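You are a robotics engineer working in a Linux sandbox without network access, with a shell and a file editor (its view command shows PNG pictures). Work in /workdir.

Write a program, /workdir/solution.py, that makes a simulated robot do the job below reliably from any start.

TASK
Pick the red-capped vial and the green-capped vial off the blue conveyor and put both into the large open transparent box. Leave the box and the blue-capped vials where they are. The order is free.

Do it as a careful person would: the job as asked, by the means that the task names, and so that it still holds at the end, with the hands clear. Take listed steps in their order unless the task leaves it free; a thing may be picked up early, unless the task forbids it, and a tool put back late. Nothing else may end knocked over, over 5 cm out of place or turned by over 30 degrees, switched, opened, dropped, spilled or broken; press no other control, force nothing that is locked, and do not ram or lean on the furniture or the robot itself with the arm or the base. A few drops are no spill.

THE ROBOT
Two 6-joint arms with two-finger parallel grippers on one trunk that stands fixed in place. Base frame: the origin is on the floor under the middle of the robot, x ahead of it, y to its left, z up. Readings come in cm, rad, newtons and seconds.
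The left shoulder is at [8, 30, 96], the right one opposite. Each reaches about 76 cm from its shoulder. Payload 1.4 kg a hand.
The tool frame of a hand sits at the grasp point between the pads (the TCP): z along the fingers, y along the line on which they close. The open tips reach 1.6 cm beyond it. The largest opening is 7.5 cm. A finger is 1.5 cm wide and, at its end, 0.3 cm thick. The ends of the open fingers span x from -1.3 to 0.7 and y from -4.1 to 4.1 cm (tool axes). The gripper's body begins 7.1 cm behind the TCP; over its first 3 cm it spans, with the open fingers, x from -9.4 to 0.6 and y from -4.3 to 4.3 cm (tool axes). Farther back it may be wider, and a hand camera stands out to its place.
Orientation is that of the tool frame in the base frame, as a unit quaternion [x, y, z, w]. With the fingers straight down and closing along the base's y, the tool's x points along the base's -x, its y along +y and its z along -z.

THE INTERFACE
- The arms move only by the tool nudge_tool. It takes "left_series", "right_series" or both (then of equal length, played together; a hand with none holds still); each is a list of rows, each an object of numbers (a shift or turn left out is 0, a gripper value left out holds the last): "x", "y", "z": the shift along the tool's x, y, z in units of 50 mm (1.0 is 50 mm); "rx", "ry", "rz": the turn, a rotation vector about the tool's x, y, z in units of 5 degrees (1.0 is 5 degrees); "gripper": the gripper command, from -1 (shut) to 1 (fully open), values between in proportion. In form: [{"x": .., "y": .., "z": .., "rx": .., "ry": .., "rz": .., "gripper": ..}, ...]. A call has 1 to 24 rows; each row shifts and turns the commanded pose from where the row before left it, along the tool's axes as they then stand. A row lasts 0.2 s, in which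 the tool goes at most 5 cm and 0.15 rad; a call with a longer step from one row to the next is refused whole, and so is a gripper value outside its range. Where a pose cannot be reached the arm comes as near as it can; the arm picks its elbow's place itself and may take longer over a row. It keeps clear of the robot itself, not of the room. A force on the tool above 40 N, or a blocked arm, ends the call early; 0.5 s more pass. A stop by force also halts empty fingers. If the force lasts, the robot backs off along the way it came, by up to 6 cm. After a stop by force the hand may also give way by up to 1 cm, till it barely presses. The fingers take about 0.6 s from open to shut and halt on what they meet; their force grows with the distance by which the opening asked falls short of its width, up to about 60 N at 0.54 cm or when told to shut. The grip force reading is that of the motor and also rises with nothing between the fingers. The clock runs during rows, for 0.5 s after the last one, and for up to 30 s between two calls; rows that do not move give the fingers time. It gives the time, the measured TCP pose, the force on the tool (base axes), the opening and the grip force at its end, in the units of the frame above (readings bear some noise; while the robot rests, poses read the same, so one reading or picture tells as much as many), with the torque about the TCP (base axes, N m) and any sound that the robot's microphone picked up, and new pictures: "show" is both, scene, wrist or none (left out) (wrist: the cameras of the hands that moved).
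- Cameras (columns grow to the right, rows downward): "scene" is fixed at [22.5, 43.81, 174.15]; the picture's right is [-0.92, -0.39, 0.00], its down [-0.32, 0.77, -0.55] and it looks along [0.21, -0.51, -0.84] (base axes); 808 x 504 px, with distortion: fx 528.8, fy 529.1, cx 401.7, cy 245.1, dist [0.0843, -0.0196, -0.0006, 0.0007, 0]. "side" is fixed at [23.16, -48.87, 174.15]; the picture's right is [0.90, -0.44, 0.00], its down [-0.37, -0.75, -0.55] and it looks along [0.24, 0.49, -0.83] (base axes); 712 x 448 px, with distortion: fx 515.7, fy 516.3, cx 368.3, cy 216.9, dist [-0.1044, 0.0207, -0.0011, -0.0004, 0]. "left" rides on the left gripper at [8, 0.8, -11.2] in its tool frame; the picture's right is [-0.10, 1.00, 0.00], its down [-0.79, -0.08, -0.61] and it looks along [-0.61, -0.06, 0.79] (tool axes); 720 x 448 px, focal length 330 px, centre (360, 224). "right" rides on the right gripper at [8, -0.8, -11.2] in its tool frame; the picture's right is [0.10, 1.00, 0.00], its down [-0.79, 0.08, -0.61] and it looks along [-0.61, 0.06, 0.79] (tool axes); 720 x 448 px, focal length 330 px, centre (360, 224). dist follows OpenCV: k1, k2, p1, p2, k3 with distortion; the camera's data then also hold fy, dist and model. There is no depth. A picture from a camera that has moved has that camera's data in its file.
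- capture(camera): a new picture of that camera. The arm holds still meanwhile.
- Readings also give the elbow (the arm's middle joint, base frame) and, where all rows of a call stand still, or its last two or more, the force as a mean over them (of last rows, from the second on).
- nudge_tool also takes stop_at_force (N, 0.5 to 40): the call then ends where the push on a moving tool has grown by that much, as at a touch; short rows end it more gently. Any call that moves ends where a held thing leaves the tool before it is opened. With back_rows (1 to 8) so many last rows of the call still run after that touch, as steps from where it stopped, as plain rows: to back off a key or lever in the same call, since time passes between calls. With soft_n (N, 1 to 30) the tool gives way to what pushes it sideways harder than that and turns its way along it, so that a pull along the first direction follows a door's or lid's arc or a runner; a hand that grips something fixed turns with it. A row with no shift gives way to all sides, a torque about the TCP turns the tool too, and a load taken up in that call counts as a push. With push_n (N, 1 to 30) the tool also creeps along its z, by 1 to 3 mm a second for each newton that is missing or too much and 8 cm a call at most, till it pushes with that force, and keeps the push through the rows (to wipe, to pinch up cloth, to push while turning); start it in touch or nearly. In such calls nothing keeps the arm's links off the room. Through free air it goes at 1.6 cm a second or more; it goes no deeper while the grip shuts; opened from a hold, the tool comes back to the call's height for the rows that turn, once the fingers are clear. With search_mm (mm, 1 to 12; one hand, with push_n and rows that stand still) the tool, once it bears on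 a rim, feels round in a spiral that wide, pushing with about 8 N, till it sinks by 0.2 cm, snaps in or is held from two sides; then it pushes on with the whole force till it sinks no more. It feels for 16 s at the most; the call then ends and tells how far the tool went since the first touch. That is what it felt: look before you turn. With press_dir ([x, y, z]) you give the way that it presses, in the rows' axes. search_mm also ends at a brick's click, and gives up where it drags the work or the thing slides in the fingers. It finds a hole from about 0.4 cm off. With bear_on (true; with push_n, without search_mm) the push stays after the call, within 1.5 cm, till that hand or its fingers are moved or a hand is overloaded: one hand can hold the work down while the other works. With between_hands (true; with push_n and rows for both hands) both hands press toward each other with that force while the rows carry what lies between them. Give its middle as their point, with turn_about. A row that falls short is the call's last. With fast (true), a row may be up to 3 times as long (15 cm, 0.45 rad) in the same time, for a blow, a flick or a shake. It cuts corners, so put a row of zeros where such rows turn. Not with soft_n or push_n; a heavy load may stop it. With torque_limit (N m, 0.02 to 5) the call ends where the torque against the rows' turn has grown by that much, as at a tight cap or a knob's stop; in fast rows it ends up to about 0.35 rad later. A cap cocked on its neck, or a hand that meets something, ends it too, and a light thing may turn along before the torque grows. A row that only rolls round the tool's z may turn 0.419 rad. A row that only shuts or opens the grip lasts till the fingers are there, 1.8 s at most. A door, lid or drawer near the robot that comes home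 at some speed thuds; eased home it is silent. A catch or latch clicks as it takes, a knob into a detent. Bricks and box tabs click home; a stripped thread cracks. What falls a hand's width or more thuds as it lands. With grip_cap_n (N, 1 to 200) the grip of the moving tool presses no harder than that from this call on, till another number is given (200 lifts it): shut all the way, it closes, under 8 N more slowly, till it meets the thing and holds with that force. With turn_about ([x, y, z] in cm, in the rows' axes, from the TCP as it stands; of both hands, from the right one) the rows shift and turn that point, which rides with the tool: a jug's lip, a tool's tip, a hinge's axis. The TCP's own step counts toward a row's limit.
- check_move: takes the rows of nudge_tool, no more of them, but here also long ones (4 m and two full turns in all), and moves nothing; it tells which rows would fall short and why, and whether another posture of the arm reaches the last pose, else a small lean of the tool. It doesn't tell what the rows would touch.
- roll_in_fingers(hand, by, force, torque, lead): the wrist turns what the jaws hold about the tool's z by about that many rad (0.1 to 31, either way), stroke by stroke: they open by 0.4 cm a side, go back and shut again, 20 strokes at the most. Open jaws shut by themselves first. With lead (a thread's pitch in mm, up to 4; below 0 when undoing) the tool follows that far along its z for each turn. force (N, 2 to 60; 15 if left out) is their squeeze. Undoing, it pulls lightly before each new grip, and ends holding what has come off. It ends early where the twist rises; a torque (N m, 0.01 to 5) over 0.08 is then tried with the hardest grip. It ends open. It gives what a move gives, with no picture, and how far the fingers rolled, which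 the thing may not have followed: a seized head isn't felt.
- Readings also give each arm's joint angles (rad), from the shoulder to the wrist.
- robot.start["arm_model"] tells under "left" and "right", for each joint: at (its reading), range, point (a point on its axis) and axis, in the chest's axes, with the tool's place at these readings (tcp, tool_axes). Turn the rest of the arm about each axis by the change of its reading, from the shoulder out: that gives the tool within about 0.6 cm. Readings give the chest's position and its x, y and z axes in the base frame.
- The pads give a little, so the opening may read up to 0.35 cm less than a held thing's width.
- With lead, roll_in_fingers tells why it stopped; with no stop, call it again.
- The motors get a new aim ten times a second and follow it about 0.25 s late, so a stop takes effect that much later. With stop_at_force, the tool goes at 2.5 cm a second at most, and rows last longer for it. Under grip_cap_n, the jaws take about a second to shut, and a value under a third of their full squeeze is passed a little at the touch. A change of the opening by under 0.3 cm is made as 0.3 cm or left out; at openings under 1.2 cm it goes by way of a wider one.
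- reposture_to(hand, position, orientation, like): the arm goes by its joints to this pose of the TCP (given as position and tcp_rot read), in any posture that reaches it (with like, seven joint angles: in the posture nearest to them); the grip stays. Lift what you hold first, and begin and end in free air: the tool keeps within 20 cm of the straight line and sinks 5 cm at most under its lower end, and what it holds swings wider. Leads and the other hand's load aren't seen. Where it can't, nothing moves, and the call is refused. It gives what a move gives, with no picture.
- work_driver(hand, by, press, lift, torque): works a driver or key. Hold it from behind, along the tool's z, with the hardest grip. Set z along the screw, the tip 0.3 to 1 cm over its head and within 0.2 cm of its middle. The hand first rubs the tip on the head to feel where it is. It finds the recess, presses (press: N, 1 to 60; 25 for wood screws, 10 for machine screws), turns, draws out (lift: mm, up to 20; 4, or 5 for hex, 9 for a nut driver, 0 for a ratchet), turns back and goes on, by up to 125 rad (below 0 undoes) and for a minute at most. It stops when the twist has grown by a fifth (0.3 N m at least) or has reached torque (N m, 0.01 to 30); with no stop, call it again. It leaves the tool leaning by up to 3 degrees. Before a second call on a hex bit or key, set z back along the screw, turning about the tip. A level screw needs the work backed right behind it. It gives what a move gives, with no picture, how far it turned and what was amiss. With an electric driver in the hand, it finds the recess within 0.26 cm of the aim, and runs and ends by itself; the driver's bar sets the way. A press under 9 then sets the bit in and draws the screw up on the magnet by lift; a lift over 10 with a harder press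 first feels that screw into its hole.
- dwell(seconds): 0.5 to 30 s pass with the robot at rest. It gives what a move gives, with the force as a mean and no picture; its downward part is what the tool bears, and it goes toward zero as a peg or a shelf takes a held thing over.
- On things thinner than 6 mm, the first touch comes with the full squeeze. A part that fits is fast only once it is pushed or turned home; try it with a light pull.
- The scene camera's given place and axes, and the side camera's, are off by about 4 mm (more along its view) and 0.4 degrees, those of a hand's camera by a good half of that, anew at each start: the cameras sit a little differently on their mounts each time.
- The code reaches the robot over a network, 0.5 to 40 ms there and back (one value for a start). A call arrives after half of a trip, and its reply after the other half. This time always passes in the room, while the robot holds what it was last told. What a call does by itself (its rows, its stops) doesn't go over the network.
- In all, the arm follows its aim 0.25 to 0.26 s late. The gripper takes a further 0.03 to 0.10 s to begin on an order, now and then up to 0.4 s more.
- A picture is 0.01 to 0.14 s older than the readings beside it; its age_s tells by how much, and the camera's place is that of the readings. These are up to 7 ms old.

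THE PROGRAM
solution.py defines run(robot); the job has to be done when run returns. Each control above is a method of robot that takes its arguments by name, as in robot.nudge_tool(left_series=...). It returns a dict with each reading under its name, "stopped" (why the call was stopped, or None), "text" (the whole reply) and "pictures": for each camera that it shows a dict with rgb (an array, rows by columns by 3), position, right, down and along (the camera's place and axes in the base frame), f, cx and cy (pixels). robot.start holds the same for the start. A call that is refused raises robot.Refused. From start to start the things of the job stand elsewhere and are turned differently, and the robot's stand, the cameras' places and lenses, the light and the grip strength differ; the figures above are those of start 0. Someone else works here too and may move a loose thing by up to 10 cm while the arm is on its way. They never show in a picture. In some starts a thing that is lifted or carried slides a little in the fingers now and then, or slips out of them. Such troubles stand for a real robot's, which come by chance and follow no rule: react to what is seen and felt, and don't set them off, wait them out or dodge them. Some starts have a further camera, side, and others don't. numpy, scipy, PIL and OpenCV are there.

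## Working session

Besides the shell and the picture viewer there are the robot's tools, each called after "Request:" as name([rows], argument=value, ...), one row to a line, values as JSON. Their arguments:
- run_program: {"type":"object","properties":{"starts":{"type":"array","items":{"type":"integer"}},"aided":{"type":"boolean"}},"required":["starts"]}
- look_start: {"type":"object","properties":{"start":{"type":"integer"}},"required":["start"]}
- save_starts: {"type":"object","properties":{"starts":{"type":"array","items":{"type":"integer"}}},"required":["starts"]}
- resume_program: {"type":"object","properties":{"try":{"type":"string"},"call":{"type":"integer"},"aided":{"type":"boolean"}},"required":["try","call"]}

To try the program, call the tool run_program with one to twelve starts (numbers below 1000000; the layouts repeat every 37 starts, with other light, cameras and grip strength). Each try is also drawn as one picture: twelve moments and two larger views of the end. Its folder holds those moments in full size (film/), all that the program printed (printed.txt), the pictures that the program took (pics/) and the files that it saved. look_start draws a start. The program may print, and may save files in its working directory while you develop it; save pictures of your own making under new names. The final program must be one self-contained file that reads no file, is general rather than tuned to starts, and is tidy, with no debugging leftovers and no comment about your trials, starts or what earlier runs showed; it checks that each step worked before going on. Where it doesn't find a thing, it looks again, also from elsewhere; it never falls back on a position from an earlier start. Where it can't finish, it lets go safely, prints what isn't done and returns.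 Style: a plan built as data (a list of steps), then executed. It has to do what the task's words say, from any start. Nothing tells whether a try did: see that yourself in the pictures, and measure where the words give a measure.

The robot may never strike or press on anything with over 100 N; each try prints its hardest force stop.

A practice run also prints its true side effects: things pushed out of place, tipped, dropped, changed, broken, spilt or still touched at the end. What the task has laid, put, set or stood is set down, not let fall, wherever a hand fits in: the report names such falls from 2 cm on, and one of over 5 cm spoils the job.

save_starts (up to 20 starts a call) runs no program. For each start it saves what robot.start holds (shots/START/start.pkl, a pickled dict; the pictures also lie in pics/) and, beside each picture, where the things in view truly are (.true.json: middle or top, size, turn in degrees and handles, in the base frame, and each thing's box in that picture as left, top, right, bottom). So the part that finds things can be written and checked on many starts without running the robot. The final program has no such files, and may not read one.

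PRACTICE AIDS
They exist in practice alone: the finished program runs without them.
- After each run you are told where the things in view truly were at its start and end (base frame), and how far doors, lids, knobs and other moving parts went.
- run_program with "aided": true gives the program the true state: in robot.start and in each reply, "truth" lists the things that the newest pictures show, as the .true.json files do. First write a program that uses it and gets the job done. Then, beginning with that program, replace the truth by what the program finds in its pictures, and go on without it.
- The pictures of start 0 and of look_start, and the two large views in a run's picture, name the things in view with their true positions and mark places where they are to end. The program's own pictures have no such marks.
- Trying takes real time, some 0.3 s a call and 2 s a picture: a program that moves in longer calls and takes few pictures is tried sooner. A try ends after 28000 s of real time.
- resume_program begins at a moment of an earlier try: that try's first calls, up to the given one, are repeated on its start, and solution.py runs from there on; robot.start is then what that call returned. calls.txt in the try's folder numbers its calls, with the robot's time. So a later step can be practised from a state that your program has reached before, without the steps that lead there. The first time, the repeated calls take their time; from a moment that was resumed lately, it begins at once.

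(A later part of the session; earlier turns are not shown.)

```bash
cd /workdir; ls -la . src runs; wc -l src/*.py; cat src/a_head.py src/b_view.py
```

```text
.:
total 92124
drwxr-xr-x  8 agent agent     4096 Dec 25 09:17 .
drwxr-xr-x 22 root  root      4096 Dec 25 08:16 ..
-rw-r--r--  1 agent agent      704 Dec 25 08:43 blues.npy
-rw-r--r--  1 agent agent 13553749 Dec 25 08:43 cams.pkl
-rw-r--r--  1 agent agent     4923 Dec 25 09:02 conv.pkl
-rw-r--r--  1 agent agent      520 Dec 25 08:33 crops.py
-rw-r--r--  1 agent agent     1992 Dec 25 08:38 devlib.py
-rw-r--r--  1 agent agent     1447 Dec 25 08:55 e1.py
-rw-r--r--  1 agent agent     1203 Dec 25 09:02 e2.py
-rw-r--r--  1 agent agent      856 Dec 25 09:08 e3.py
-rw-r--r--  1 agent agent      696 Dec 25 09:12 e4.py
-rw-r--r--  1 agent agent     1169 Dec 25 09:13 e5.py
-rw-r--r--  1 agent agent     1240 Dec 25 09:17 e6.py
-rw-r--r--  1 agent agent 80643622 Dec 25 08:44 fixedcams.pkl
-rw-r--r--  1 agent agent     1640 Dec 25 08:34 kin.py
-rw-r--r--  1 agent agent      458 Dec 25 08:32 mont.py
drwxr-xr-x  2 agent agent     4096 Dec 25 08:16 pics
drwxr-xr-x  3 agent agent     4096 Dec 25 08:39 runs
drwxr-xr-x 39 agent agent     4096 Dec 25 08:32 shots
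-rw-r--r--  1 agent agent     3096 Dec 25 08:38 solution.py
drwxr-xr-x  2 agent agent     4096 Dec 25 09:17 src
drwxr-xr-x  3 agent agent     4096 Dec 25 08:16 start0
-rw-r--r--  1 agent agent     1002 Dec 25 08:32 summ.py
-rw-r--r--  1 agent agent     1837 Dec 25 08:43 t1.py
-rw-r--r--  1 agent agent     1179 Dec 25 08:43 t2.py
-rw-r--r--  1 agent agent     3679 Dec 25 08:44 t3.py
-rw-r--r--  1 agent agent      952 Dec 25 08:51 t4.py
-rw-r--r--  1 agent agent      672 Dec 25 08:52 t5.py
-rw-r--r--  1 agent agent     1250 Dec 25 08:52 t6.py
-rw-r--r--  1 agent agent     1513 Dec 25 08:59 t7.py
-rw-r--r--  1 agent agent      967 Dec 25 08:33 util.py
drwxr-xr-x  2 agent agent     4096 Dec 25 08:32 v
-rw-r--r--  1 agent agent     4054 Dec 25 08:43 vis0.py

runs:
total 12
drwxr-xr-x 3 agent agent 4096 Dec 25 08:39 .
drwxr-xr-x 8 agent agent 4096 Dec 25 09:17 ..
drwxr-xr-x 4 agent agent 4096 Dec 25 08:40 003_start0

src:
total 52
drwxr-xr-x 2 agent agent  4096 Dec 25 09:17 .
drwxr-xr-x 8 agent agent  4096 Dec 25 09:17 ..
-rw-r--r-- 1 agent agent  2682 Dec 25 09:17 a_head.py
-rw-r--r-- 1 agent agent 14527 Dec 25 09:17 b_view.py
-rw-r--r-- 1 agent agent  8002 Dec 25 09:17 c_world.py
-rw-r--r-- 1 agent agent  7941 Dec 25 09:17 d_arm.py
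-rw-r--r-- 1 agent agent  5221 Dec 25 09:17 e_plan.py
   89 src/a_head.py
  296 src/b_view.py
  171 src/c_world.py
  155 src/d_arm.py
  108 src/e_plan.py
  819 total
"""Put the red-capped and the green-capped vial into the open transparent box.

The fixed cameras give a map of the belt: vials, box and rails. A hand finds its
own true pose in that map from the caps its camera sees. Grips and set-down places
are chosen for the room they leave round the fingers and the hand camera. The job
is a list of steps; each checks its result, and a setback leads to a new plan.
Lengths are in cm, angles in rad, places in the base frame.
"""

import copy
import itertools
from dataclasses import dataclass, replace
from functools import cached_property

import cv2
import numpy as np
from scipy import ndimage
from scipy.optimize import least_squares, minimize
from scipy.spatial import cKDTree
from scipy.spatial.transform import Rotation

COLOURS = ("red", "green")
SIDES = ("left", "right")
UP = np.array([0.0, 0.0, 1.0])

# The equipment.
BELT_Z = 89.5
RAIL_Z = 91.0                       # the highest of the conveyor's rails
VIAL_RADIUS, VIAL_HEIGHT = 0.8, 3.8
CAP_RADIUS, CAP_HEIGHT = 0.75, 0.55
CAP_UP = VIAL_HEIGHT - CAP_HEIGHT / 2       # from a vial's foot to the middle of its cap
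CAP_Z = BELT_Z + CAP_UP
BOX_HALF = np.array([8.0, 5.5])
BOX_WALL, BOX_FLOOR, BOX_HEIGHT = 0.5, 0.3, 5.5
BOX_EDGES = ((BOX_HALF - 0.15, BELT_Z + 5.43), (BOX_HALF - 0.2, BELT_Z + 0.15))   # its bright outlines
WORK_MIDDLE, WORK_RADIUS = (55.0, 0.0), 70.0

# The hands.
FULL_OPENING, RELEASE_OPENING = 7.5, 2.8
PAD_MIDDLE = np.array([-0.1, 0.0, 0.45])    # the point in tool axes that goes on a vial's axis
GRIP_FORCE = 15.0
TILTS = np.radians(np.arange(12, 69, 4))
LEAST_SLACK = 0.8


class Setback(Exception):
    """A step did not have its intended result."""


def turn(vector):
    return Rotation.from_rotvec(vector).as_matrix()


def turn_between(start, end):
    """The rotation vector, in the axes of start, that leads from start to end."""
    return Rotation.from_matrix(start.T @ end).as_rotvec()


def unit(vectors):
    return vectors / np.linalg.norm(vectors, axis=-1, keepdims=True)


def at_height(xy, z):
    xy = np.asarray(xy, float)
    return np.concatenate([xy, np.full(xy.shape[:-1] + (1,), z)], axis=-1)


@dataclass(frozen=True)
class Frame:
    """A place and a direction on the belt's plane."""
    x: float
    y: float
    yaw: float

    @property
    def origin(self):
        return np.array([self.x, self.y])

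    @property
    def axes(self):
        c, s = np.cos(self.yaw), np.sin(self.yaw)
        return np.array([[c, s], [-s, c]])

    def local(self, points):
        return (np.asarray(points)[..., :2] - self.origin) @ self.axes.T

    def world(self, points):
        return np.asarray(points) @ self.axes + self.origin


# ---------------------------------------------------------------- pictures

class View:
    """A picture together with its camera; close if that is on a hand."""

    def __init__(self, picture, close=False):
        self.close = close
        self.rgb = picture["rgb"].astype(np.float32)
        self.place = np.array(picture["position"], float)
        self.axes = Rotation.from_matrix(np.c_[picture["right"], picture["down"], picture["along"]]).as_matrix()
        self.focal = np.array([picture["f"], picture.get("fy", picture["f"])], float)
        self.centre = np.array([picture["cx"], picture["cy"]], float)
        self.dist = np.array(picture.get("dist", np.zeros(5)), float)
        self._blobs = {}

    def corrected(self, error, pivot):
        """This view with its camera shifted by error[:3] and turned by error[3:] about pivot."""
        view, rotation = copy.copy(self), turn(error[3:])
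        view.place = pivot + rotation @ (self.place - pivot) + error[:3]
        view.axes = rotation @ self.axes
        return view

    def depth(self, points):
        return (points - self.place) @ self.axes[:, 2]

    def scale(self, points):
        """Pixels per cm at these points."""
        return self.focal[0] / np.maximum(self.depth(points), 1.0)

    def project(self, points):
        seen = (points - self.place) @ self.axes
        depth = np.maximum(seen[..., 2], 1e-3)
        x, y = seen[..., 0] / depth, seen[..., 1] / depth
        if self.dist.any():
            k1, k2, p1, p2, k3 = self.dist
            r2 = np.minimum(x * x + y * y, 1.5)
            gain = 1 + r2 * (k1 + r2 * (k2 + r2 * k3))
            x, y = (x * gain + 2 * p1 * x * y + p2 * (r2 + 2 * x * x),
                    y * gain + 2 * p2 * x * y + p1 * (r2 + 2 * y * y))
        return np.stack([x, y], axis=-1) * self.focal + self.centre

    def shows(self, points):
        pixels = self.project(points)
        return np.all((pixels > 2) & (pixels < np.array(self.rgb.shape[1::-1]) - 3), axis=-1)

    def rays(self, pixels):
        flat = (np.reshape(pixels, (-1, 1, 2)) - self.centre) / self.focal
        if self.dist.any() and len(flat):
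            flat = cv2.undistortPoints(flat, np.eye(3), self.dist)
        return unit(at_height(flat.reshape(np.shape(pixels)), 1.0) @ self.axes.T)

    def onto(self, pixels, z):
        """Where the rays of these pixels come down to the height z; far off if they never do."""
        rays = self.rays(pixels)
        return self.place + rays * (abs(self.place[2] - z) / np.maximum(-rays[..., 2:], 1e-4))

    def sample(self, image, points):
        """The values of an image where these points appear; 0 outside it."""
        pixels = np.clip(self.project(points), -9, 9999).astype(np.float32)
        rows = pixels.reshape(-1, pixels.shape[-2], 2)
        return cv2.remap(image, rows, None, cv2.INTER_LINEAR).reshape(pixels.shape[:-1] + image.shape[2:])

    @cached_property
    def blueness(self):
        red, green, blue = cv2.split(cv2.GaussianBlur(self.rgb, (0, 0), 0.6))
        return np.clip((blue - np.maximum(red, green)) / (blue + 30), 0, 0.4) / 0.4

    @cached_property
    def paleness(self):
        red, _, blue = cv2.split(np.log(cv2.GaussianBlur(self.rgb, (0, 0), 0.5) + 30))
        return red - 0.5 * blue

    def blobs(self, colour):
        """Patches of a cap's colour, as rows of column, row, area and strength."""
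        if colour not in self._blobs:
            self._blobs[colour] = find_blobs(*cap_tint(self.rgb, colour))
        return self._blobs[colour]

    def cap_area(self, points, axis=UP):
        """The area in pixels that caps at these points cover."""
        towards = unit(points - self.place)
        steep = np.abs(towards @ axis)
        area = np.pi * CAP_RADIUS ** 2 * steep + 2 * CAP_RADIUS * CAP_HEIGHT * np.sqrt(1 - steep ** 2)
        return area * self.scale(points) ** 2 / np.maximum(towards @ self.axes[:, 2], 0.1)


def cap_tint(rgb, colour):
    """How strongly each pixel has a cap's colour, and the least strength that counts."""
    red, green, blue = cv2.split(cv2.GaussianBlur(rgb, (0, 0), 0.8))
    if colour == "red":
        return (red - np.maximum(green, blue)) / (red + 30), 0.12
    if colour == "green":
        return np.minimum(green - red, 1.1 * green - blue) / (green + 30), 0.11
    tint = np.minimum(green - red, 2 * (blue - green)) / (0.5 * blue + 130)
    surroundings = cv2.medianBlur(np.clip(tint * 600, 25, 255).astype(np.uint8), 51) / 600
    return (tint - surroundings).astype(np.float32), 0.055


def find_blobs(tint, least):
    labels, _ = ndimage.label(tint > least)
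    found = []
    for index, window in enumerate(ndimage.find_objects(labels), 1):
        patch = np.where(labels[window] == index, tint[window], 0)
        if patch.size > 12000 or patch.max() < 1.6 * least:
            continue
        cores, count = ndimage.label(ndimage.binary_fill_holes(patch > 0.42 * patch.max()))
        for core in range(1, count + 1):
            rows, columns = np.nonzero(cores == core)
            if len(rows) >= 8:
                found.append((columns.mean() + window[1].start, rows.mean() + window[0].start,
                              len(rows), patch[rows, columns].mean()))
    return np.array(found, float).reshape(-1, 4)


def amid_belt(view, points):
    """The share of belt colour on the belt's plane around each point."""
    angles = np.linspace(0, 2 * np.pi, 24, endpoint=False)
    rings = np.concatenate([radius * np.c_[np.cos(angles), np.sin(angles)] for radius in (2.0, 4.0, 6.0)])
    return np.mean(view.sample(view.blueness, at_height(points[:, None, :2] + rings, BELT_Z)) > 0.25, axis=1)


def standing_caps(view, colour):
    """The places of the caps of a colour that a view from above shows on standing vials."""
    blobs = view.blobs(colour)
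    points = view.onto(blobs[:, :2], CAP_Z)
    size = blobs[:, 2] / view.cap_area(points)
    keep = (size > 0.4) & (size < 2.6) & (np.linalg.norm(points[:, :2] - WORK_MIDDLE, axis=1) < WORK_RADIUS)
    if keep.any():
        keep[keep] = amid_belt(view, points[keep]) > 0.1
    if keep.any():
        keep &= blobs[:, 3] > 0.66 * np.percentile(blobs[keep, 3], 70)
    return points[keep]


def cap_outline(view, blob):
    """Pixels on the edge of a cap: where the colour changes most on spokes from its middle."""
    red, green, blue = cv2.split(view.rgb)
    chroma = cv2.GaussianBlur(np.dstack([red - green, green - blue]), (0, 0), 0.6)
    angles = np.linspace(0, 2 * np.pi, 48, endpoint=False)
    spokes = np.c_[np.cos(angles), np.sin(angles)]
    radii = np.arange(0, 1.3 * np.sqrt(blob[2]) + 4, 0.25)
    pixels = (blob[:2] + spokes[:, None] * radii[:, None]).astype(np.float32)
    values = cv2.remap(chroma, pixels, None, cv2.INTER_LINEAR, borderMode=cv2.BORDER_REPLICATE)
    own = np.median(values[:, radii < 0.25 * np.sqrt(blob[2])], axis=(0, 1))
    alike = unit(values + 1e-3) @ unit(own) > 0.8
    alike &= np.linalg.norm(values, axis=2) > 0.3 * np.linalg.norm(own)
    rough = radii[np.argmin(alike | (radii < 0.2 * np.sqrt(blob[2])), axis=1)]
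    change = np.linalg.norm(ndimage.gaussian_filter1d(values, 3, axis=1, order=1), axis=2)
    edge = np.argmax(change * (np.abs(radii - rough[:, None]) < 2.5), axis=1)
    return blob[:2] + spokes * radii[edge, None]


def fit_cap(view, blob, axis):
    """A cap's middle from its outline in a close view, and by how many cm the outline misfits."""
    outline = cap_outline(view, blob)
    across = np.linalg.svd(axis[None])[2][1:]
    angles = np.linspace(0, 2 * np.pi, 32, endpoint=False)
    circle = CAP_RADIUS * np.c_[np.cos(angles), np.sin(angles)] @ across
    rims = np.vstack([circle + axis * CAP_HEIGHT / 2, circle - axis * CAP_HEIGHT / 2])
    normals = np.array([np.cos(angles), np.sin(angles)])

    def misfit(middle):
        limits = (view.project(middle + rims) @ normals).max(axis=0)
        return (outline @ normals - limits).max(axis=1)

    ray = view.rays(blob[:2])
    start = view.place + ray * 20 * np.sqrt(view.cap_area(view.place + 20 * ray, axis) / blob[2])
    fit = least_squares(misfit, start, loss="cauchy", f_scale=0.7)
    return fit.x, np.mean(np.abs(fit.fun)) / view.scale(fit.x)


def align(view, pivot, marks, colours, guess, spread):
    """Correct a camera's pose so that the known caps (marks) fall on the caps in its picture.

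    guess and spread are the mean and covariance of the pose error known so far.
    Gives both anew, and how many caps were matched.
    """
    names = sorted(set(colours))
    blobs = np.concatenate([view.blobs(name) for name in names])
    blob_colours = np.concatenate([[name] * len(view.blobs(name)) for name in names])
    first = view.corrected(guess, pivot)
    size = blobs[:, 2] / first.cap_area(marks)[:, None]
    allowed = (np.array(colours)[:, None] == blob_colours) & (size > 0.45) & (size < 1.7)
    allowed &= (first.depth(marks) > 4)[:, None]
    if not allowed.any():
        return guess, spread, 0
    scale = first.scale(marks)
    noise = np.hypot(0.4, 0.07 * scale)
    worth = np.where(np.array(colours) == "blue", 3.0, 6.0)
    whiten = np.linalg.inv(np.linalg.cholesky(spread))

    def pixels(error):
        return view.corrected(error, pivot).project(marks)

    def match(error, within):
        gaps = np.linalg.norm(pixels(error)[:, None] - blobs[:, :2], axis=2) / (within * scale[:, None])
        gaps[~allowed] = 9
        nearest, gap = gaps.argmin(axis=1), gaps.min(axis=1)
        used = np.nonzero((gap < 1) & (gaps.argmin(axis=0)[nearest] == np.arange(len(marks))))[0]
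        score = worth[used] @ (1 - gap[used] ** 2) - 0.5 * np.sum((whiten @ (error - guess)) ** 2)
        return used, nearest[used], score

    def misfit(error, used, nearest):
        return np.r_[((pixels(error)[used] - blobs[nearest, :2]) / noise[used, None]).ravel(), whiten @ (error - guess)]

    start = pixels(guess)
    slopes = np.stack([(pixels(guess + 1e-4 * step) - start) / 1e-4 for step in np.eye(6)], axis=-1)
    trials = [guess]
    for mark, blob in zip(*np.nonzero(allowed)):
        slope, gap = slopes[mark], blobs[blob, :2] - start[mark]
        weight = np.linalg.inv(slope @ spread @ slope.T + noise[mark] ** 2 * np.eye(2))
        if gap @ weight @ gap < 14:
            trials.append(guess + spread @ slope.T @ weight @ gap)
    trials.sort(key=lambda error: -match(error, 1.2)[2])

    best, best_score = (guess, spread, 0), 0.0
    for error in trials[:10]:
        fit = None
        for within in (1.2, 0.7, 0.4, 0.3):
            used, nearest, _ = match(error, within)
            if len(used):
                fit = least_squares(misfit, error, args=(used, nearest), loss="soft_l1", f_scale=1.5)
                error = fit.x
        used, _, score = match(error, 0.3)
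        if fit is not None and score > best_score:
            best, best_score = (error, np.linalg.inv(fit.jac.T @ fit.jac), len(used)), score
    return best


def plane_grid(frame, step):
    """Points on the work area, in rows along the axes of a frame."""
    ticks = np.arange(-WORK_RADIUS, WORK_RADIUS + step / 2, step)
    return frame.world(np.stack(np.meshgrid(ticks, ticks, indexing="ij"), axis=-1))


def box_segments():
    """The box's bright outlines in pieces, as (height, axis along which it runs, middle)."""
    return [(z, axis, np.array([along, sign * half[1]] if axis == 0 else [sign * half[0], along]))
            for half, z in BOX_EDGES for sign in (1, -1)
            for axis, places in enumerate(((-5.0, 0.0, 5.0), (-2.5, 2.5))) for along in places]


def ridge(middle, one_side, other_side):
    """Near 1 where a line is paler than both its sides."""
    return np.tanh(np.maximum(middle - np.maximum(one_side, other_side), 0) / 0.08)


def box_score(views, frame):
    """How much of the box's outline shows in this frame: 0 to 1 for each view."""
    along = np.linspace(-2.2, 2.2, 12)[:, None]
    points = np.array([at_height(frame.world(middle + along * np.eye(2)[axis]), z) for z, axis, middle in box_segments()])
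    total = 0.0
    for view in views:
        aside = unit(np.cross(points[:, -1:] - points[:, :1], points - view.place))
        aside *= np.maximum(0.35, 2.2 / view.scale(points))[..., None]
        lines = [view.sample(view.paleness, points + sign * aside).mean(axis=1) for sign in (0, 1, -1)]
        total += np.mean(ridge(*lines) * view.shows(points).all(axis=1))
    return total


def fit_box(views, frame):
    """The box's frame near the given one, and its score."""
    start = np.array([frame.x, frame.y, frame.yaw])
    simplex = start + np.vstack([np.zeros(3), np.diag([0.2, 0.2, 0.02])])
    fit = minimize(lambda values: -box_score(views, Frame(*values)), start, method="Nelder-Mead",
                   options={"initial_simplex": simplex, "xatol": 0.005, "fatol": 1e-3})
    return Frame(*fit.x), -fit.fun


def search_box(views, possible, step=0.25):
    """The best possible frame for the box in the whole work area, and its score."""
    grid = plane_grid(Frame(*WORK_MIDDLE, 0.0), step)
    size, pad = len(grid), int(BOX_HALF[0] / step) + 1
    planes = {z: [view.sample(view.paleness, at_height(grid, z)) for view in views] for _, z in BOX_EDGES}
    candidates = []
    for yaw in np.arange(0, np.pi / 2, 0.035):
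        canvas = Frame(*WORK_MIDDLE, yaw)
        warp = cv2.getRotationMatrix2D(((size - 1) / 2,) * 2, -np.degrees(yaw), 1)
        ridges = {}
        for z, images in planes.items():
            turned = [cv2.warpAffine(image, warp, (size, size)) for image in images]
            for axis in (0, 1):
                lines = [cv2.blur(image, (1, 19) if axis == 0 else (19, 1)) for image in turned]
                ridges[z, axis] = sum(ridge(line, np.roll(line, 3, 1 - axis), np.roll(line, -3, 1 - axis)) for line in lines)
        for across in (False, True):
            total = 0
            for z, axis, middle in box_segments():
                i, j = pad + np.rint((middle[::-1] if across else middle) / step).astype(int)
                total = total + ridges[z, axis ^ across][i:i + size - 2 * pad, j:j + size - 2 * pad]
            cell = np.array(np.unravel_index(total.argmax(), total.shape)) + pad
            candidates.append((total.max(), Frame(*canvas.world(cell * step - WORK_RADIUS), yaw + across * np.pi / 2)))
    candidates.sort(key=lambda candidate: -candidate[0])
    frames = [frame for _, frame in candidates if possible(frame)][:6]
    return max((fit_box(views, frame) for frame in frames), key=lambda fit: fit[1], default=(None, 0.0))
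```

```bash
cd /workdir; cat src/c_world.py src/d_arm.py src/e_plan.py
```

```text
# ---------------------------------------------------------------- the map

@dataclass(frozen=True)
class Vial:
    """The middle of a vial's cap, and the direction from its foot to its cap."""
    cap: np.ndarray
    axis: np.ndarray

    @property
    def foot(self):
        return self.cap - CAP_UP * self.axis

    @property
    def middle(self):
        return self.foot + VIAL_HEIGHT / 2 * self.axis

    @property
    def standing(self):
        return self.axis[2] > 0.7

    def distance(self, points):
        offset = points - self.middle
        along = offset @ self.axis
        radial = np.sqrt(np.maximum(np.sum(offset ** 2, axis=-1) - along ** 2, 0))
        return outside(radial - VIAL_RADIUS, np.abs(along) - VIAL_HEIGHT / 2)


def outside(one, other):
    """The distance from a solid, given the distances from it in two directions at right angles."""
    return np.hypot(np.maximum(one, 0), np.maximum(other, 0)) + np.minimum(np.maximum(one, other), 0)


def outside_box(box, points):
    """How far the points lie outside the box's footprint."""
    return outside(*np.moveaxis(np.abs(box.local(points)) - BOX_HALF, -1, 0))


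class World:
    """What is known of the things on the belt, in the scene camera's measure."""

    def __init__(self):
        self.blues = np.zeros((0, 3))
        self.vials = {}
        self.box = None

    def marks(self):
        """The caps by which a camera can find its pose, and their colours."""
        standing = {colour: vial for colour, vial in self.vials.items() if vial.standing}
        return (np.vstack([self.blues] + [vial.cap for vial in standing.values()]),
                ["blue"] * len(self.blues) + list(standing))

    def in_box(self, colour):
        return (self.box is not None and colour in self.vials
                and outside_box(self.box, self.vials[colour].middle) < -BOX_WALL)

    def ground(self, points):
        """The height of what a thing at these points would rest on."""
        return BELT_Z + (BOX_FLOOR * (outside_box(self.box, points) < 0) if self.box else 0.0)

    def clearance(self, points, without=None):
        """The distance of the points from the box's walls and from all vials but one."""
        wall = np.abs(outside_box(self.box, points) + BOX_WALL / 2) - BOX_WALL / 2
        gap = outside(wall, points[..., 2] - BELT_Z - BOX_HEIGHT)
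        low = points[..., 2] < BELT_Z + VIAL_HEIGHT + 2.5
        if len(self.blues):
            aside = cKDTree(self.blues[:, :2]).query(points[low][:, :2])[0]
            gap[low] = np.minimum(gap[low], outside(aside - VIAL_RADIUS - 0.2, points[low][:, 2] - BELT_Z - VIAL_HEIGHT - 0.2))
        for colour, vial in self.vials.items():
            if colour != without:
                gap[low] = np.minimum(gap[low], vial.distance(points[low]))
        return gap

    def note_blues(self, view):
        """Add the blue vials of a view from above that are not on the map yet."""
        others = [point for colour in COLOURS for point in standing_caps(view, colour)]
        for point in standing_caps(view, "blue"):
            known = np.vstack([self.blues] + others)
            if np.linalg.norm(known - point, axis=1).min(initial=9) > 1.3:
                self.blues = np.vstack([self.blues, point])

    def note_box(self, views):
        """Follow the box; tells whether it showed clearly."""
        needed = 0.5 + 0.1 * len(views)
        box, score = fit_box(views, self.box) if self.box else (None, 0.0)
        if score < needed:
            found, found_score = search_box(views, self.has_room)
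            if found_score > score + 0.15:
                box, score = found, found_score
        if score >= needed:
            self.box = box
        return score >= needed

    def has_room(self, box):
        return outside_box(box, self.blues).min(initial=9) > -0.3

    def note_vial(self, colour, views):
        """Follow a vial; gives the views that showed it."""
        known = self.vials.get(colour)
        places = [] if known is None else [(known.cap, known.standing, 0.3)]
        for view in views:
            for blob in view.blobs(colour):
                for standing, height in ((True, CAP_UP), (False, VIAL_RADIUS)):
                    place = place_along_ray(view, blob, BELT_Z + height)
                    if place is not None and amid_belt(views[0], place[None])[0] + amid_belt(view, place[None])[0] > 0.1:
                        places.append((place, standing, 0.15 * standing))
        best, best_score = None, 0.5
        for place, standing, bonus in places:
            sightings = [sighting for view in views if (sighting := cap_sighting(view, colour, place))]
            score = bonus + sum(weight for _, _, weight in sightings)
            if sightings and score > best_score:
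                best, best_score = (place, standing, sightings), score
        if best is None:
            return []
        place, standing, sightings = best
        place = at_height(place[:2], self.ground(place) + (CAP_UP if standing else VIAL_RADIUS))
        axis = UP if standing else lying_axis([view for view, _, _ in sightings], place)
        self.vials[colour] = Vial(triangulate(place, axis, sightings), axis)
        return [view for view, _, _ in sightings]


def place_along_ray(view, blob, z):
    """Where a cap at the height z would have to be to show as this blob; None if nowhere in the work area."""
    ray = view.rays(blob[:2])
    by_size = view.place + ray * 20 * np.sqrt(view.cap_area(view.place + 20 * ray) / blob[2])
    place = view.onto(blob[:2], z) if ray[2] < -0.25 else at_height(by_size[:2], z)
    fits = 0.35 < blob[2] / view.cap_area(place) < 2.2
    return place if fits and np.linalg.norm(place[:2] - WORK_MIDDLE) < WORK_RADIUS - 15 else None


def cap_sighting(view, colour, place):
    """(view, blob, weight) for the blob that shows a cap at this place, or None."""
    blobs = view.blobs(colour)
    if not len(blobs) or view.depth(place) < 4:
        return None
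    gaps = np.linalg.norm(blobs[:, :2] - view.project(place), axis=1) / view.scale(place)
    sizes = np.log(blobs[:, 2] / view.cap_area(place) / 0.9)
    weights = np.exp(-0.5 * (gaps / 0.6) ** 2 - 0.5 * (sizes / 0.6) ** 2) * np.minimum(blobs[:, 3] / 0.2, 1)
    best = weights.argmax()
    return (view, blobs[best], weights[best] * (2 if view.close else 1)) if weights[best] > 0.2 else None


def triangulate(place, axis, sightings):
    """The cap's middle that agrees best with its sightings and with the height it rests at."""
    information = np.diag(1 / np.array([1.0, 1.0, 0.12]) ** 2)
    total = information @ place
    for view, blob, _ in sightings:
        ray = view.rays(blob[:2])
        point, across, along = view.place + ray * np.linalg.norm(place - view.place), 0.2, 50.0
        if view.close:
            middle, misfit = fit_cap(view, blob, axis)
            if misfit < 0.06 and np.linalg.norm(middle - place) < 1.5:
                point, across, along = middle, 0.04, 0.025 * view.depth(middle)
        weight = np.eye(3) / across ** 2 + np.outer(ray, ray) * (1 / along ** 2 - 1 / across ** 2)
        information, total = information + weight, total + weight @ point
    return np.linalg.solve(information, total)


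def lying_axis(views, cap):
    """The direction of a lying vial: its body is a streak without belt colour that leads to its cap."""
    angles = np.arange(0, 2 * np.pi, 0.1)
    axes = at_height(np.c_[np.cos(angles), np.sin(angles)], 0.0)
    body = cap - axes[:, None] * np.linspace(0.8, 3.3, 12)[:, None]
    aside = np.cross(UP, axes)[:, None]
    score = 0
    for view in views:
        inner, one, other = (np.mean([view.sample(view.blueness, body + aside * offset).mean(axis=1) for offset in offsets], axis=0)
                             for offsets in ((-0.5, 0, 0.5), (1.4, 1.9), (-1.4, -1.9)))
        score = score + (2 if view.close else 1) * (0.5 * (one + other) - inner)
    return axes[np.argmax(ndimage.gaussian_filter1d(score, 1.5, mode="wrap"))]


# ---------------------------------------------------------------- the arms

def hand_axes(heading, tilt, lean=0.0):
    """Tool axes with the fingers tilted from straight down towards a heading, then leant sideways."""
    angles = np.stack(np.broadcast_arrays(heading, lean, np.pi - tilt), axis=-1)
    return Rotation.from_euler("ZXY", angles).as_matrix()


def hand_points(side, opening):
    """Points on the parts of a hand that come near the work, in tool axes: (fingers, camera with stalk)."""
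    fingers = [(0.6, y, -6.4) for y in np.linspace(-5, 5, 9)]
    for z in np.linspace(1.55, -6.4, 11):
        back = np.interp(z, [-6.4, -4.5, -2.0, 0.0, 1.55], [-7.5, -4.8, -2.6, -1.35, -0.7])
        thick = np.interp(z, [-5.3, -1.4, 1.55], [2.4, 0.62, 0.3])
        fingers += [(x, sign * (opening / 2 + y), z) for x in np.linspace(back, 0.7, 3)
                    for y in (0, thick) for sign in (1, -1)]
    middle = np.array([8.7, 0.87 if side == "left" else -0.87, -12.15])
    cube = np.array(list(itertools.product((-1.15, 0, 1.15), repeat=3))) @ turn([0, -0.657, 0]).T
    stalk = np.linspace(middle, [-1.0, 0, -13.0], 9)
    camera = np.vstack([middle + cube] + [stalk + [0, y, 0.65] for y in (-0.6, 0.6)])
    return np.array(fingers), camera


def carried(points, places, axes):
    """Points given in tool axes, for a tool at each of these poses."""
    return points @ np.swapaxes(axes, -1, -2) + places[..., None, :]


class Reach:
    """Which poses an arm can take, from the lengths and ranges in its model."""

    def __init__(self, start, side):
        model = start["arm_model"][side]
        points = np.array(model["point"]) + start["chest position"]
        pivot, shoulder, elbow, wrist, swing, roll = points[[0, 1, 3, 4, 5, 6]]
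        tcp, tool = np.array(model["tcp"]) + start["chest position"], np.array(model["tool_axes"]).T
        knuckle = roll + tool[:, 2] * ((swing - roll) @ tool[:, 2])
        self.pivot = pivot[:2]
        self.shoulder = np.array([np.linalg.norm(shoulder[:2] - pivot[:2]), shoulder[2]])
        self.knuckle = tool.T @ (knuckle - tcp)
        self.upper, self.fore, self.palm = np.linalg.norm([elbow - shoulder, wrist - elbow, knuckle - wrist], axis=1)
        bend = np.arccos(unit(wrist - elbow) @ unit(knuckle - wrist))
        self.most_bend = bend + model["range"][4][1] - model["at"][4]

    def heading(self, point):
        return np.arctan2(*(point[:2] - self.pivot)[::-1])

    def slack(self, places, axes):
        """About how many cm these poses are inside the arm's limits."""
        knuckle, fingers = places + axes @ self.knuckle, axes[..., 2]
        offset = knuckle[..., :2] - self.pivot
        pointing = np.stack([np.sum(fingers[..., :2] * unit(offset), axis=-1), fingers[..., 2]], axis=-1)
        wrist = np.stack([np.linalg.norm(offset, axis=-1), knuckle[..., 2]], axis=-1) - self.palm * unit(pointing) - self.shoulder
        span = np.linalg.norm(wrist, axis=-1)
        forearm = np.arctan2(wrist[..., 0], wrist[..., 1]) + np.arccos(
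            np.clip((self.fore ** 2 + span ** 2 - self.upper ** 2) / (2 * self.fore * span), -1, 1))
        bend = np.arctan2(pointing[..., 0], pointing[..., 1]) % (2 * np.pi) - forearm
        return np.min([self.upper + self.fore - span, 10 * (self.most_bend - bend),
                       10 * (np.linalg.norm(pointing, axis=-1) - 0.3)], axis=0)


class Hand:
    """One arm. Its poses are true ones: the readings, put right by what its camera has seen."""

    def __init__(self, robot, side):
        self.robot, self.side, self.reply = robot, side, robot.start
        self.reach = Reach(robot.start, side)
        self.shift, self.twist = np.zeros(3), np.eye(3)
        self.doubt = np.diag([0.7] * 3 + [0.07] * 3) ** 2
        self.home = self.read()[0]

    def read(self):
        return (np.array(self.reply[f"{self.side}_position"]),
                Rotation.from_quat(self.reply[f"{self.side}_tcp_rot"]).as_matrix())

    def pose(self):
        place, axes = self.read()
        return place + self.shift, axes @ self.twist

    @property
    def width(self):
        return self.reply[f"{self.side}_width"]

    def slack(self, places, axes):
        return self.reach.slack(places - self.shift, axes @ self.twist.T)

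    def within_reach(self, place, axes, slack=LEAST_SLACK):
        """These axes, tilted further just as far as the place needs."""
        tilted = axes @ turn(np.outer(np.arange(0, 0.9, 0.005), [0, -1, 0]))
        slacks = self.slack(place, tilted)
        return tilted[np.argmax(slacks >= min(slack, slacks.max()))]

    def play(self, rows, **options):
        for first in range(0, len(rows), 24):
            self.reply = self.robot.nudge_tool(**{f"{self.side}_series": rows[first:first + 24]}, **options)
            if self.reply["stopped"]:
                raise Setback(f"the {self.side} hand was stopped: {self.reply['stopped']}")

    def follow(self, poses, step, **options):
        """Shift and turn the hand's aim as these poses lead from one to the next."""
        rows = []
        for (start, start_axes), (end, end_axes) in zip(poses, poses[1:]):
            rotation = self.twist @ turn_between(start_axes, end_axes)
            count = int(max(np.linalg.norm(end - start) / step, np.linalg.norm(rotation) / 0.08)) + 1
            for index in range(count):
                axes = start_axes @ self.twist.T @ turn(rotation * index / count)
                values = np.r_[axes.T @ (end - start) / 5, np.degrees(rotation) / 5] / count
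                rows.append(dict(zip(("x", "y", "z", "rx", "ry", "rz"), values.tolist())))
        self.play(rows, **options)

    def move(self, place, axes, step=2.5, **options):
        """Go to a pose in a straight line, tilting where the reach asks for it."""
        start, start_axes = self.pose()
        rotation = turn_between(start_axes, axes)
        count = int(max(np.linalg.norm(place - start) / step, np.linalg.norm(rotation) / 0.08)) + 1
        poses = [(start, start_axes)]
        for share in np.arange(1, count + 1) / count:
            point = start + share * (place - start)
            poses.append((point, self.within_reach(point, start_axes @ turn(share * rotation), 0.8 * LEAST_SLACK)))
        growth = min(np.linalg.norm(place - start) + 20 * np.linalg.norm(rotation), 30)
        self.doubt = self.doubt + np.diag([0.04 + 0.008 * growth] * 3 + [0.003 + 0.0008 * growth] * 3) ** 2
        self.follow(poses, step, **options)

    def settle(self, place, axes, within=0.12):
        """Work off what the soft joints leave of a move, without pressing on against a hindrance."""
        axes = self.within_reach(place, axes, 0.8 * LEAST_SLACK)
        pushed = np.zeros(3)
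        for _ in range(8):
            now, now_axes = self.pose()
            gap = place - now
            if np.linalg.norm(gap) < within and np.linalg.norm(turn_between(now_axes, axes)) < 0.025:
                break
            if np.linalg.norm(pushed + gap) > 1.6:
                break
            self.follow([(now, now_axes), (place, axes)], 0.5)
            pushed += gap - (self.pose()[0] - now)
        return np.linalg.norm(place - self.pose()[0])

    def open_to(self, opening):
        self.play([{"gripper": 2 * opening / FULL_OPENING - 1}] + [{"x": 0.0}])

    def shut(self):
        self.play([{"gripper": -1.0}] + [{"x": 0.0}] * 3, grip_cap_n=GRIP_FORCE)

    def look(self, world):
        """The hand camera's view, its pose put right by the caps on the map."""
        self.play([{"x": 0.0}], show="wrist")
        view = View(self.reply["pictures"][self.side], close=True)
        place, axes = self.read()
        error = np.r_[self.shift, axes @ Rotation.from_matrix(self.twist).as_rotvec()]
        error, self.doubt, _ = align(view, place, *world.marks(), error, self.doubt)
        self.shift, self.twist = error[:3], turn(axes.T @ error[3:])
        return view.corrected(error, place)


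# ---------------------------------------------------------------- choosing grips and places

@dataclass(frozen=True)
class Stance:
    """A pose of a hand at the work, with the opening of its fingers and the room left round it."""
    place: np.ndarray
    axes: np.ndarray
    opening: float
    room: float
    cost: float


def crowding(room):
    """The cost of leaving so many cm between the hand and something else."""
    return 8 * np.maximum(1.1 - room, 0) ** 2 + 30 * np.maximum(0.2 - room, 0)


def rate(world, hand, places, axes, opening, colour):
    """The room that these poses leave, and their cost for lack of room and of reach."""
    fingers, camera = (carried(points, places, axes) for points in hand_points(hand.side, opening))
    room = np.minimum(world.clearance(fingers, colour).min(axis=1), world.clearance(camera, colour).min(axis=1) - 0.2)
    lowest = camera[..., 2].min(axis=1)
    cost = crowding(room) + 2 * np.maximum(RAIL_Z + 0.8 - lowest, 0) ** 2 + 20 * np.maximum(BELT_Z + 0.6 - lowest, 0)
    return room, cost + 0.5 * np.maximum(2 - hand.slack(places, axes), 0) ** 2


def best_for_each_tilt(stances):
    best = {}
    for tilt, stance in stances:
        if tilt not in best or stance.cost < best[tilt].cost:
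            best[tilt] = stance
    return best


def choices(*values):
    return (array.ravel() for array in np.meshgrid(*values, indexing="ij"))


def grips(world, hand, colour):
    """The best way to take a vial, for each tilt of the fingers."""
    vial = world.vials[colour]
    swerve, tilt, lean, lift = choices(np.radians(np.arange(-75, 76, 7.5)), TILTS,
                                       np.radians([0, -10, 10, -20, 20]), [0, 0.35, 0.7])
    axes = hand_axes(hand.reach.heading(vial.cap) + swerve, tilt, lean)
    places = grip_places(world, hand, vial, axes) + np.outer(lift, UP)
    cost = 0.5 * swerve ** 2 + 12 * lean ** 2 + 3 * lift
    keep = hand.slack(places, axes) > LEAST_SLACK
    places, axes, tilt, cost = places[keep], axes[keep], tilt[keep], cost[keep]
    stances = []
    for opening in (2.3, 2.9, 3.8) if keep.any() else ():
        room, total = rate(world, hand, places, axes, opening, colour)
        play = vial.distance(carried(hand_points(hand.side, opening)[0], places, axes)).min(axis=1)
        total += cost + crowding(play + 0.25)
        stances += [(t, Stance(*row)) for t, *row in zip(tilt, places, axes, itertools.repeat(opening), room, total)]
    return best_for_each_tilt(stances)


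def grip_places(world, hand, vial, axes):
    """Where the TCP goes for the pads to meet a vial, with the fingertips just above the rails."""
    tips = carried(hand_points(hand.side, 2.9)[0] - PAD_MIDDLE, np.zeros(3), axes)[..., 2].min(axis=-1)
    height = vial.foot[2] + RAIL_Z - BELT_Z + 0.2 - tips
    return vial.foot + np.multiply.outer(height - vial.foot[2], UP) - axes @ PAD_MIDDLE


def in_tool_axes(vial, place, axes):
    """A vial as it will sit between the pads of a tool at this pose."""
    flat = np.array([1.0, 0.0, 1.0])
    return Vial(axes.T @ (vial.cap - place) * flat, unit(axes.T @ vial.axis * flat))


def resting_places(held, spots, axes):
    """Where the TCP goes for a held vial to come just down to the box's floor at these spots."""
    upright = np.abs((axes @ held.axis)[..., 2])
    height = BELT_Z + BOX_FLOOR + VIAL_HEIGHT / 2 * upright + VIAL_RADIUS * np.sqrt(np.maximum(1 - upright ** 2, 0))
    return np.concatenate([spots, height[..., None]], axis=-1) - axes @ held.middle


def set_down(world, hand, colour, held):
    """The best way to stand a held vial in the box; None if the arm does not reach."""
    upright_tilt = np.arctan2(-held.axis[0], -held.axis[2])
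    u, v, swerve, skew = choices(np.arange(-5.5, 5.6, 1.0), np.arange(-3.0, 3.1, 1.0),
                                 np.radians(np.arange(-60, 61, 12)), np.radians([0, -5, 5, -10, 10]))
    spots = world.box.world(np.c_[u, v])
    axes = hand_axes(hand.reach.heading(world.box.origin) + swerve, upright_tilt + skew)
    places = resting_places(held, spots, axes)
    keep = hand.slack(places, axes) > LEAST_SLACK
    if not keep.any():
        return None
    spots, places, axes, swerve, skew = spots[keep], places[keep], axes[keep], swerve[keep], skew[keep]
    room, cost = rate(world, hand, places, axes, RELEASE_OPENING, colour)
    around = world.clearance(at_height(spots, BELT_Z + 2), colour) - VIAL_RADIUS
    cost += crowding(around - 0.6) + 0.5 * swerve ** 2 + 60 * skew ** 2 - 0.1 * np.minimum(room, 2)
    best = cost.argmin()
    return Stance(places[best], axes[best], RELEASE_OPENING, min(room[best], around[best]), cost[best])


def transfer(world, hand, colour):
    """The best pair of a grip and a set-down for a vial with this hand; None if there is none."""
    best, best_cost = None, np.inf
    for grip in sorted(grips(world, hand, colour).values(), key=lambda stance: stance.cost):
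        if grip.cost - 0.2 >= best_cost - 0.1:
            break
        down = set_down(world, hand, colour, in_tool_axes(world.vials[colour], grip.place, grip.axes))
        if down is not None and grip.cost + down.cost < best_cost:
            best, best_cost = (grip, down), grip.cost + down.cost
    return best
```

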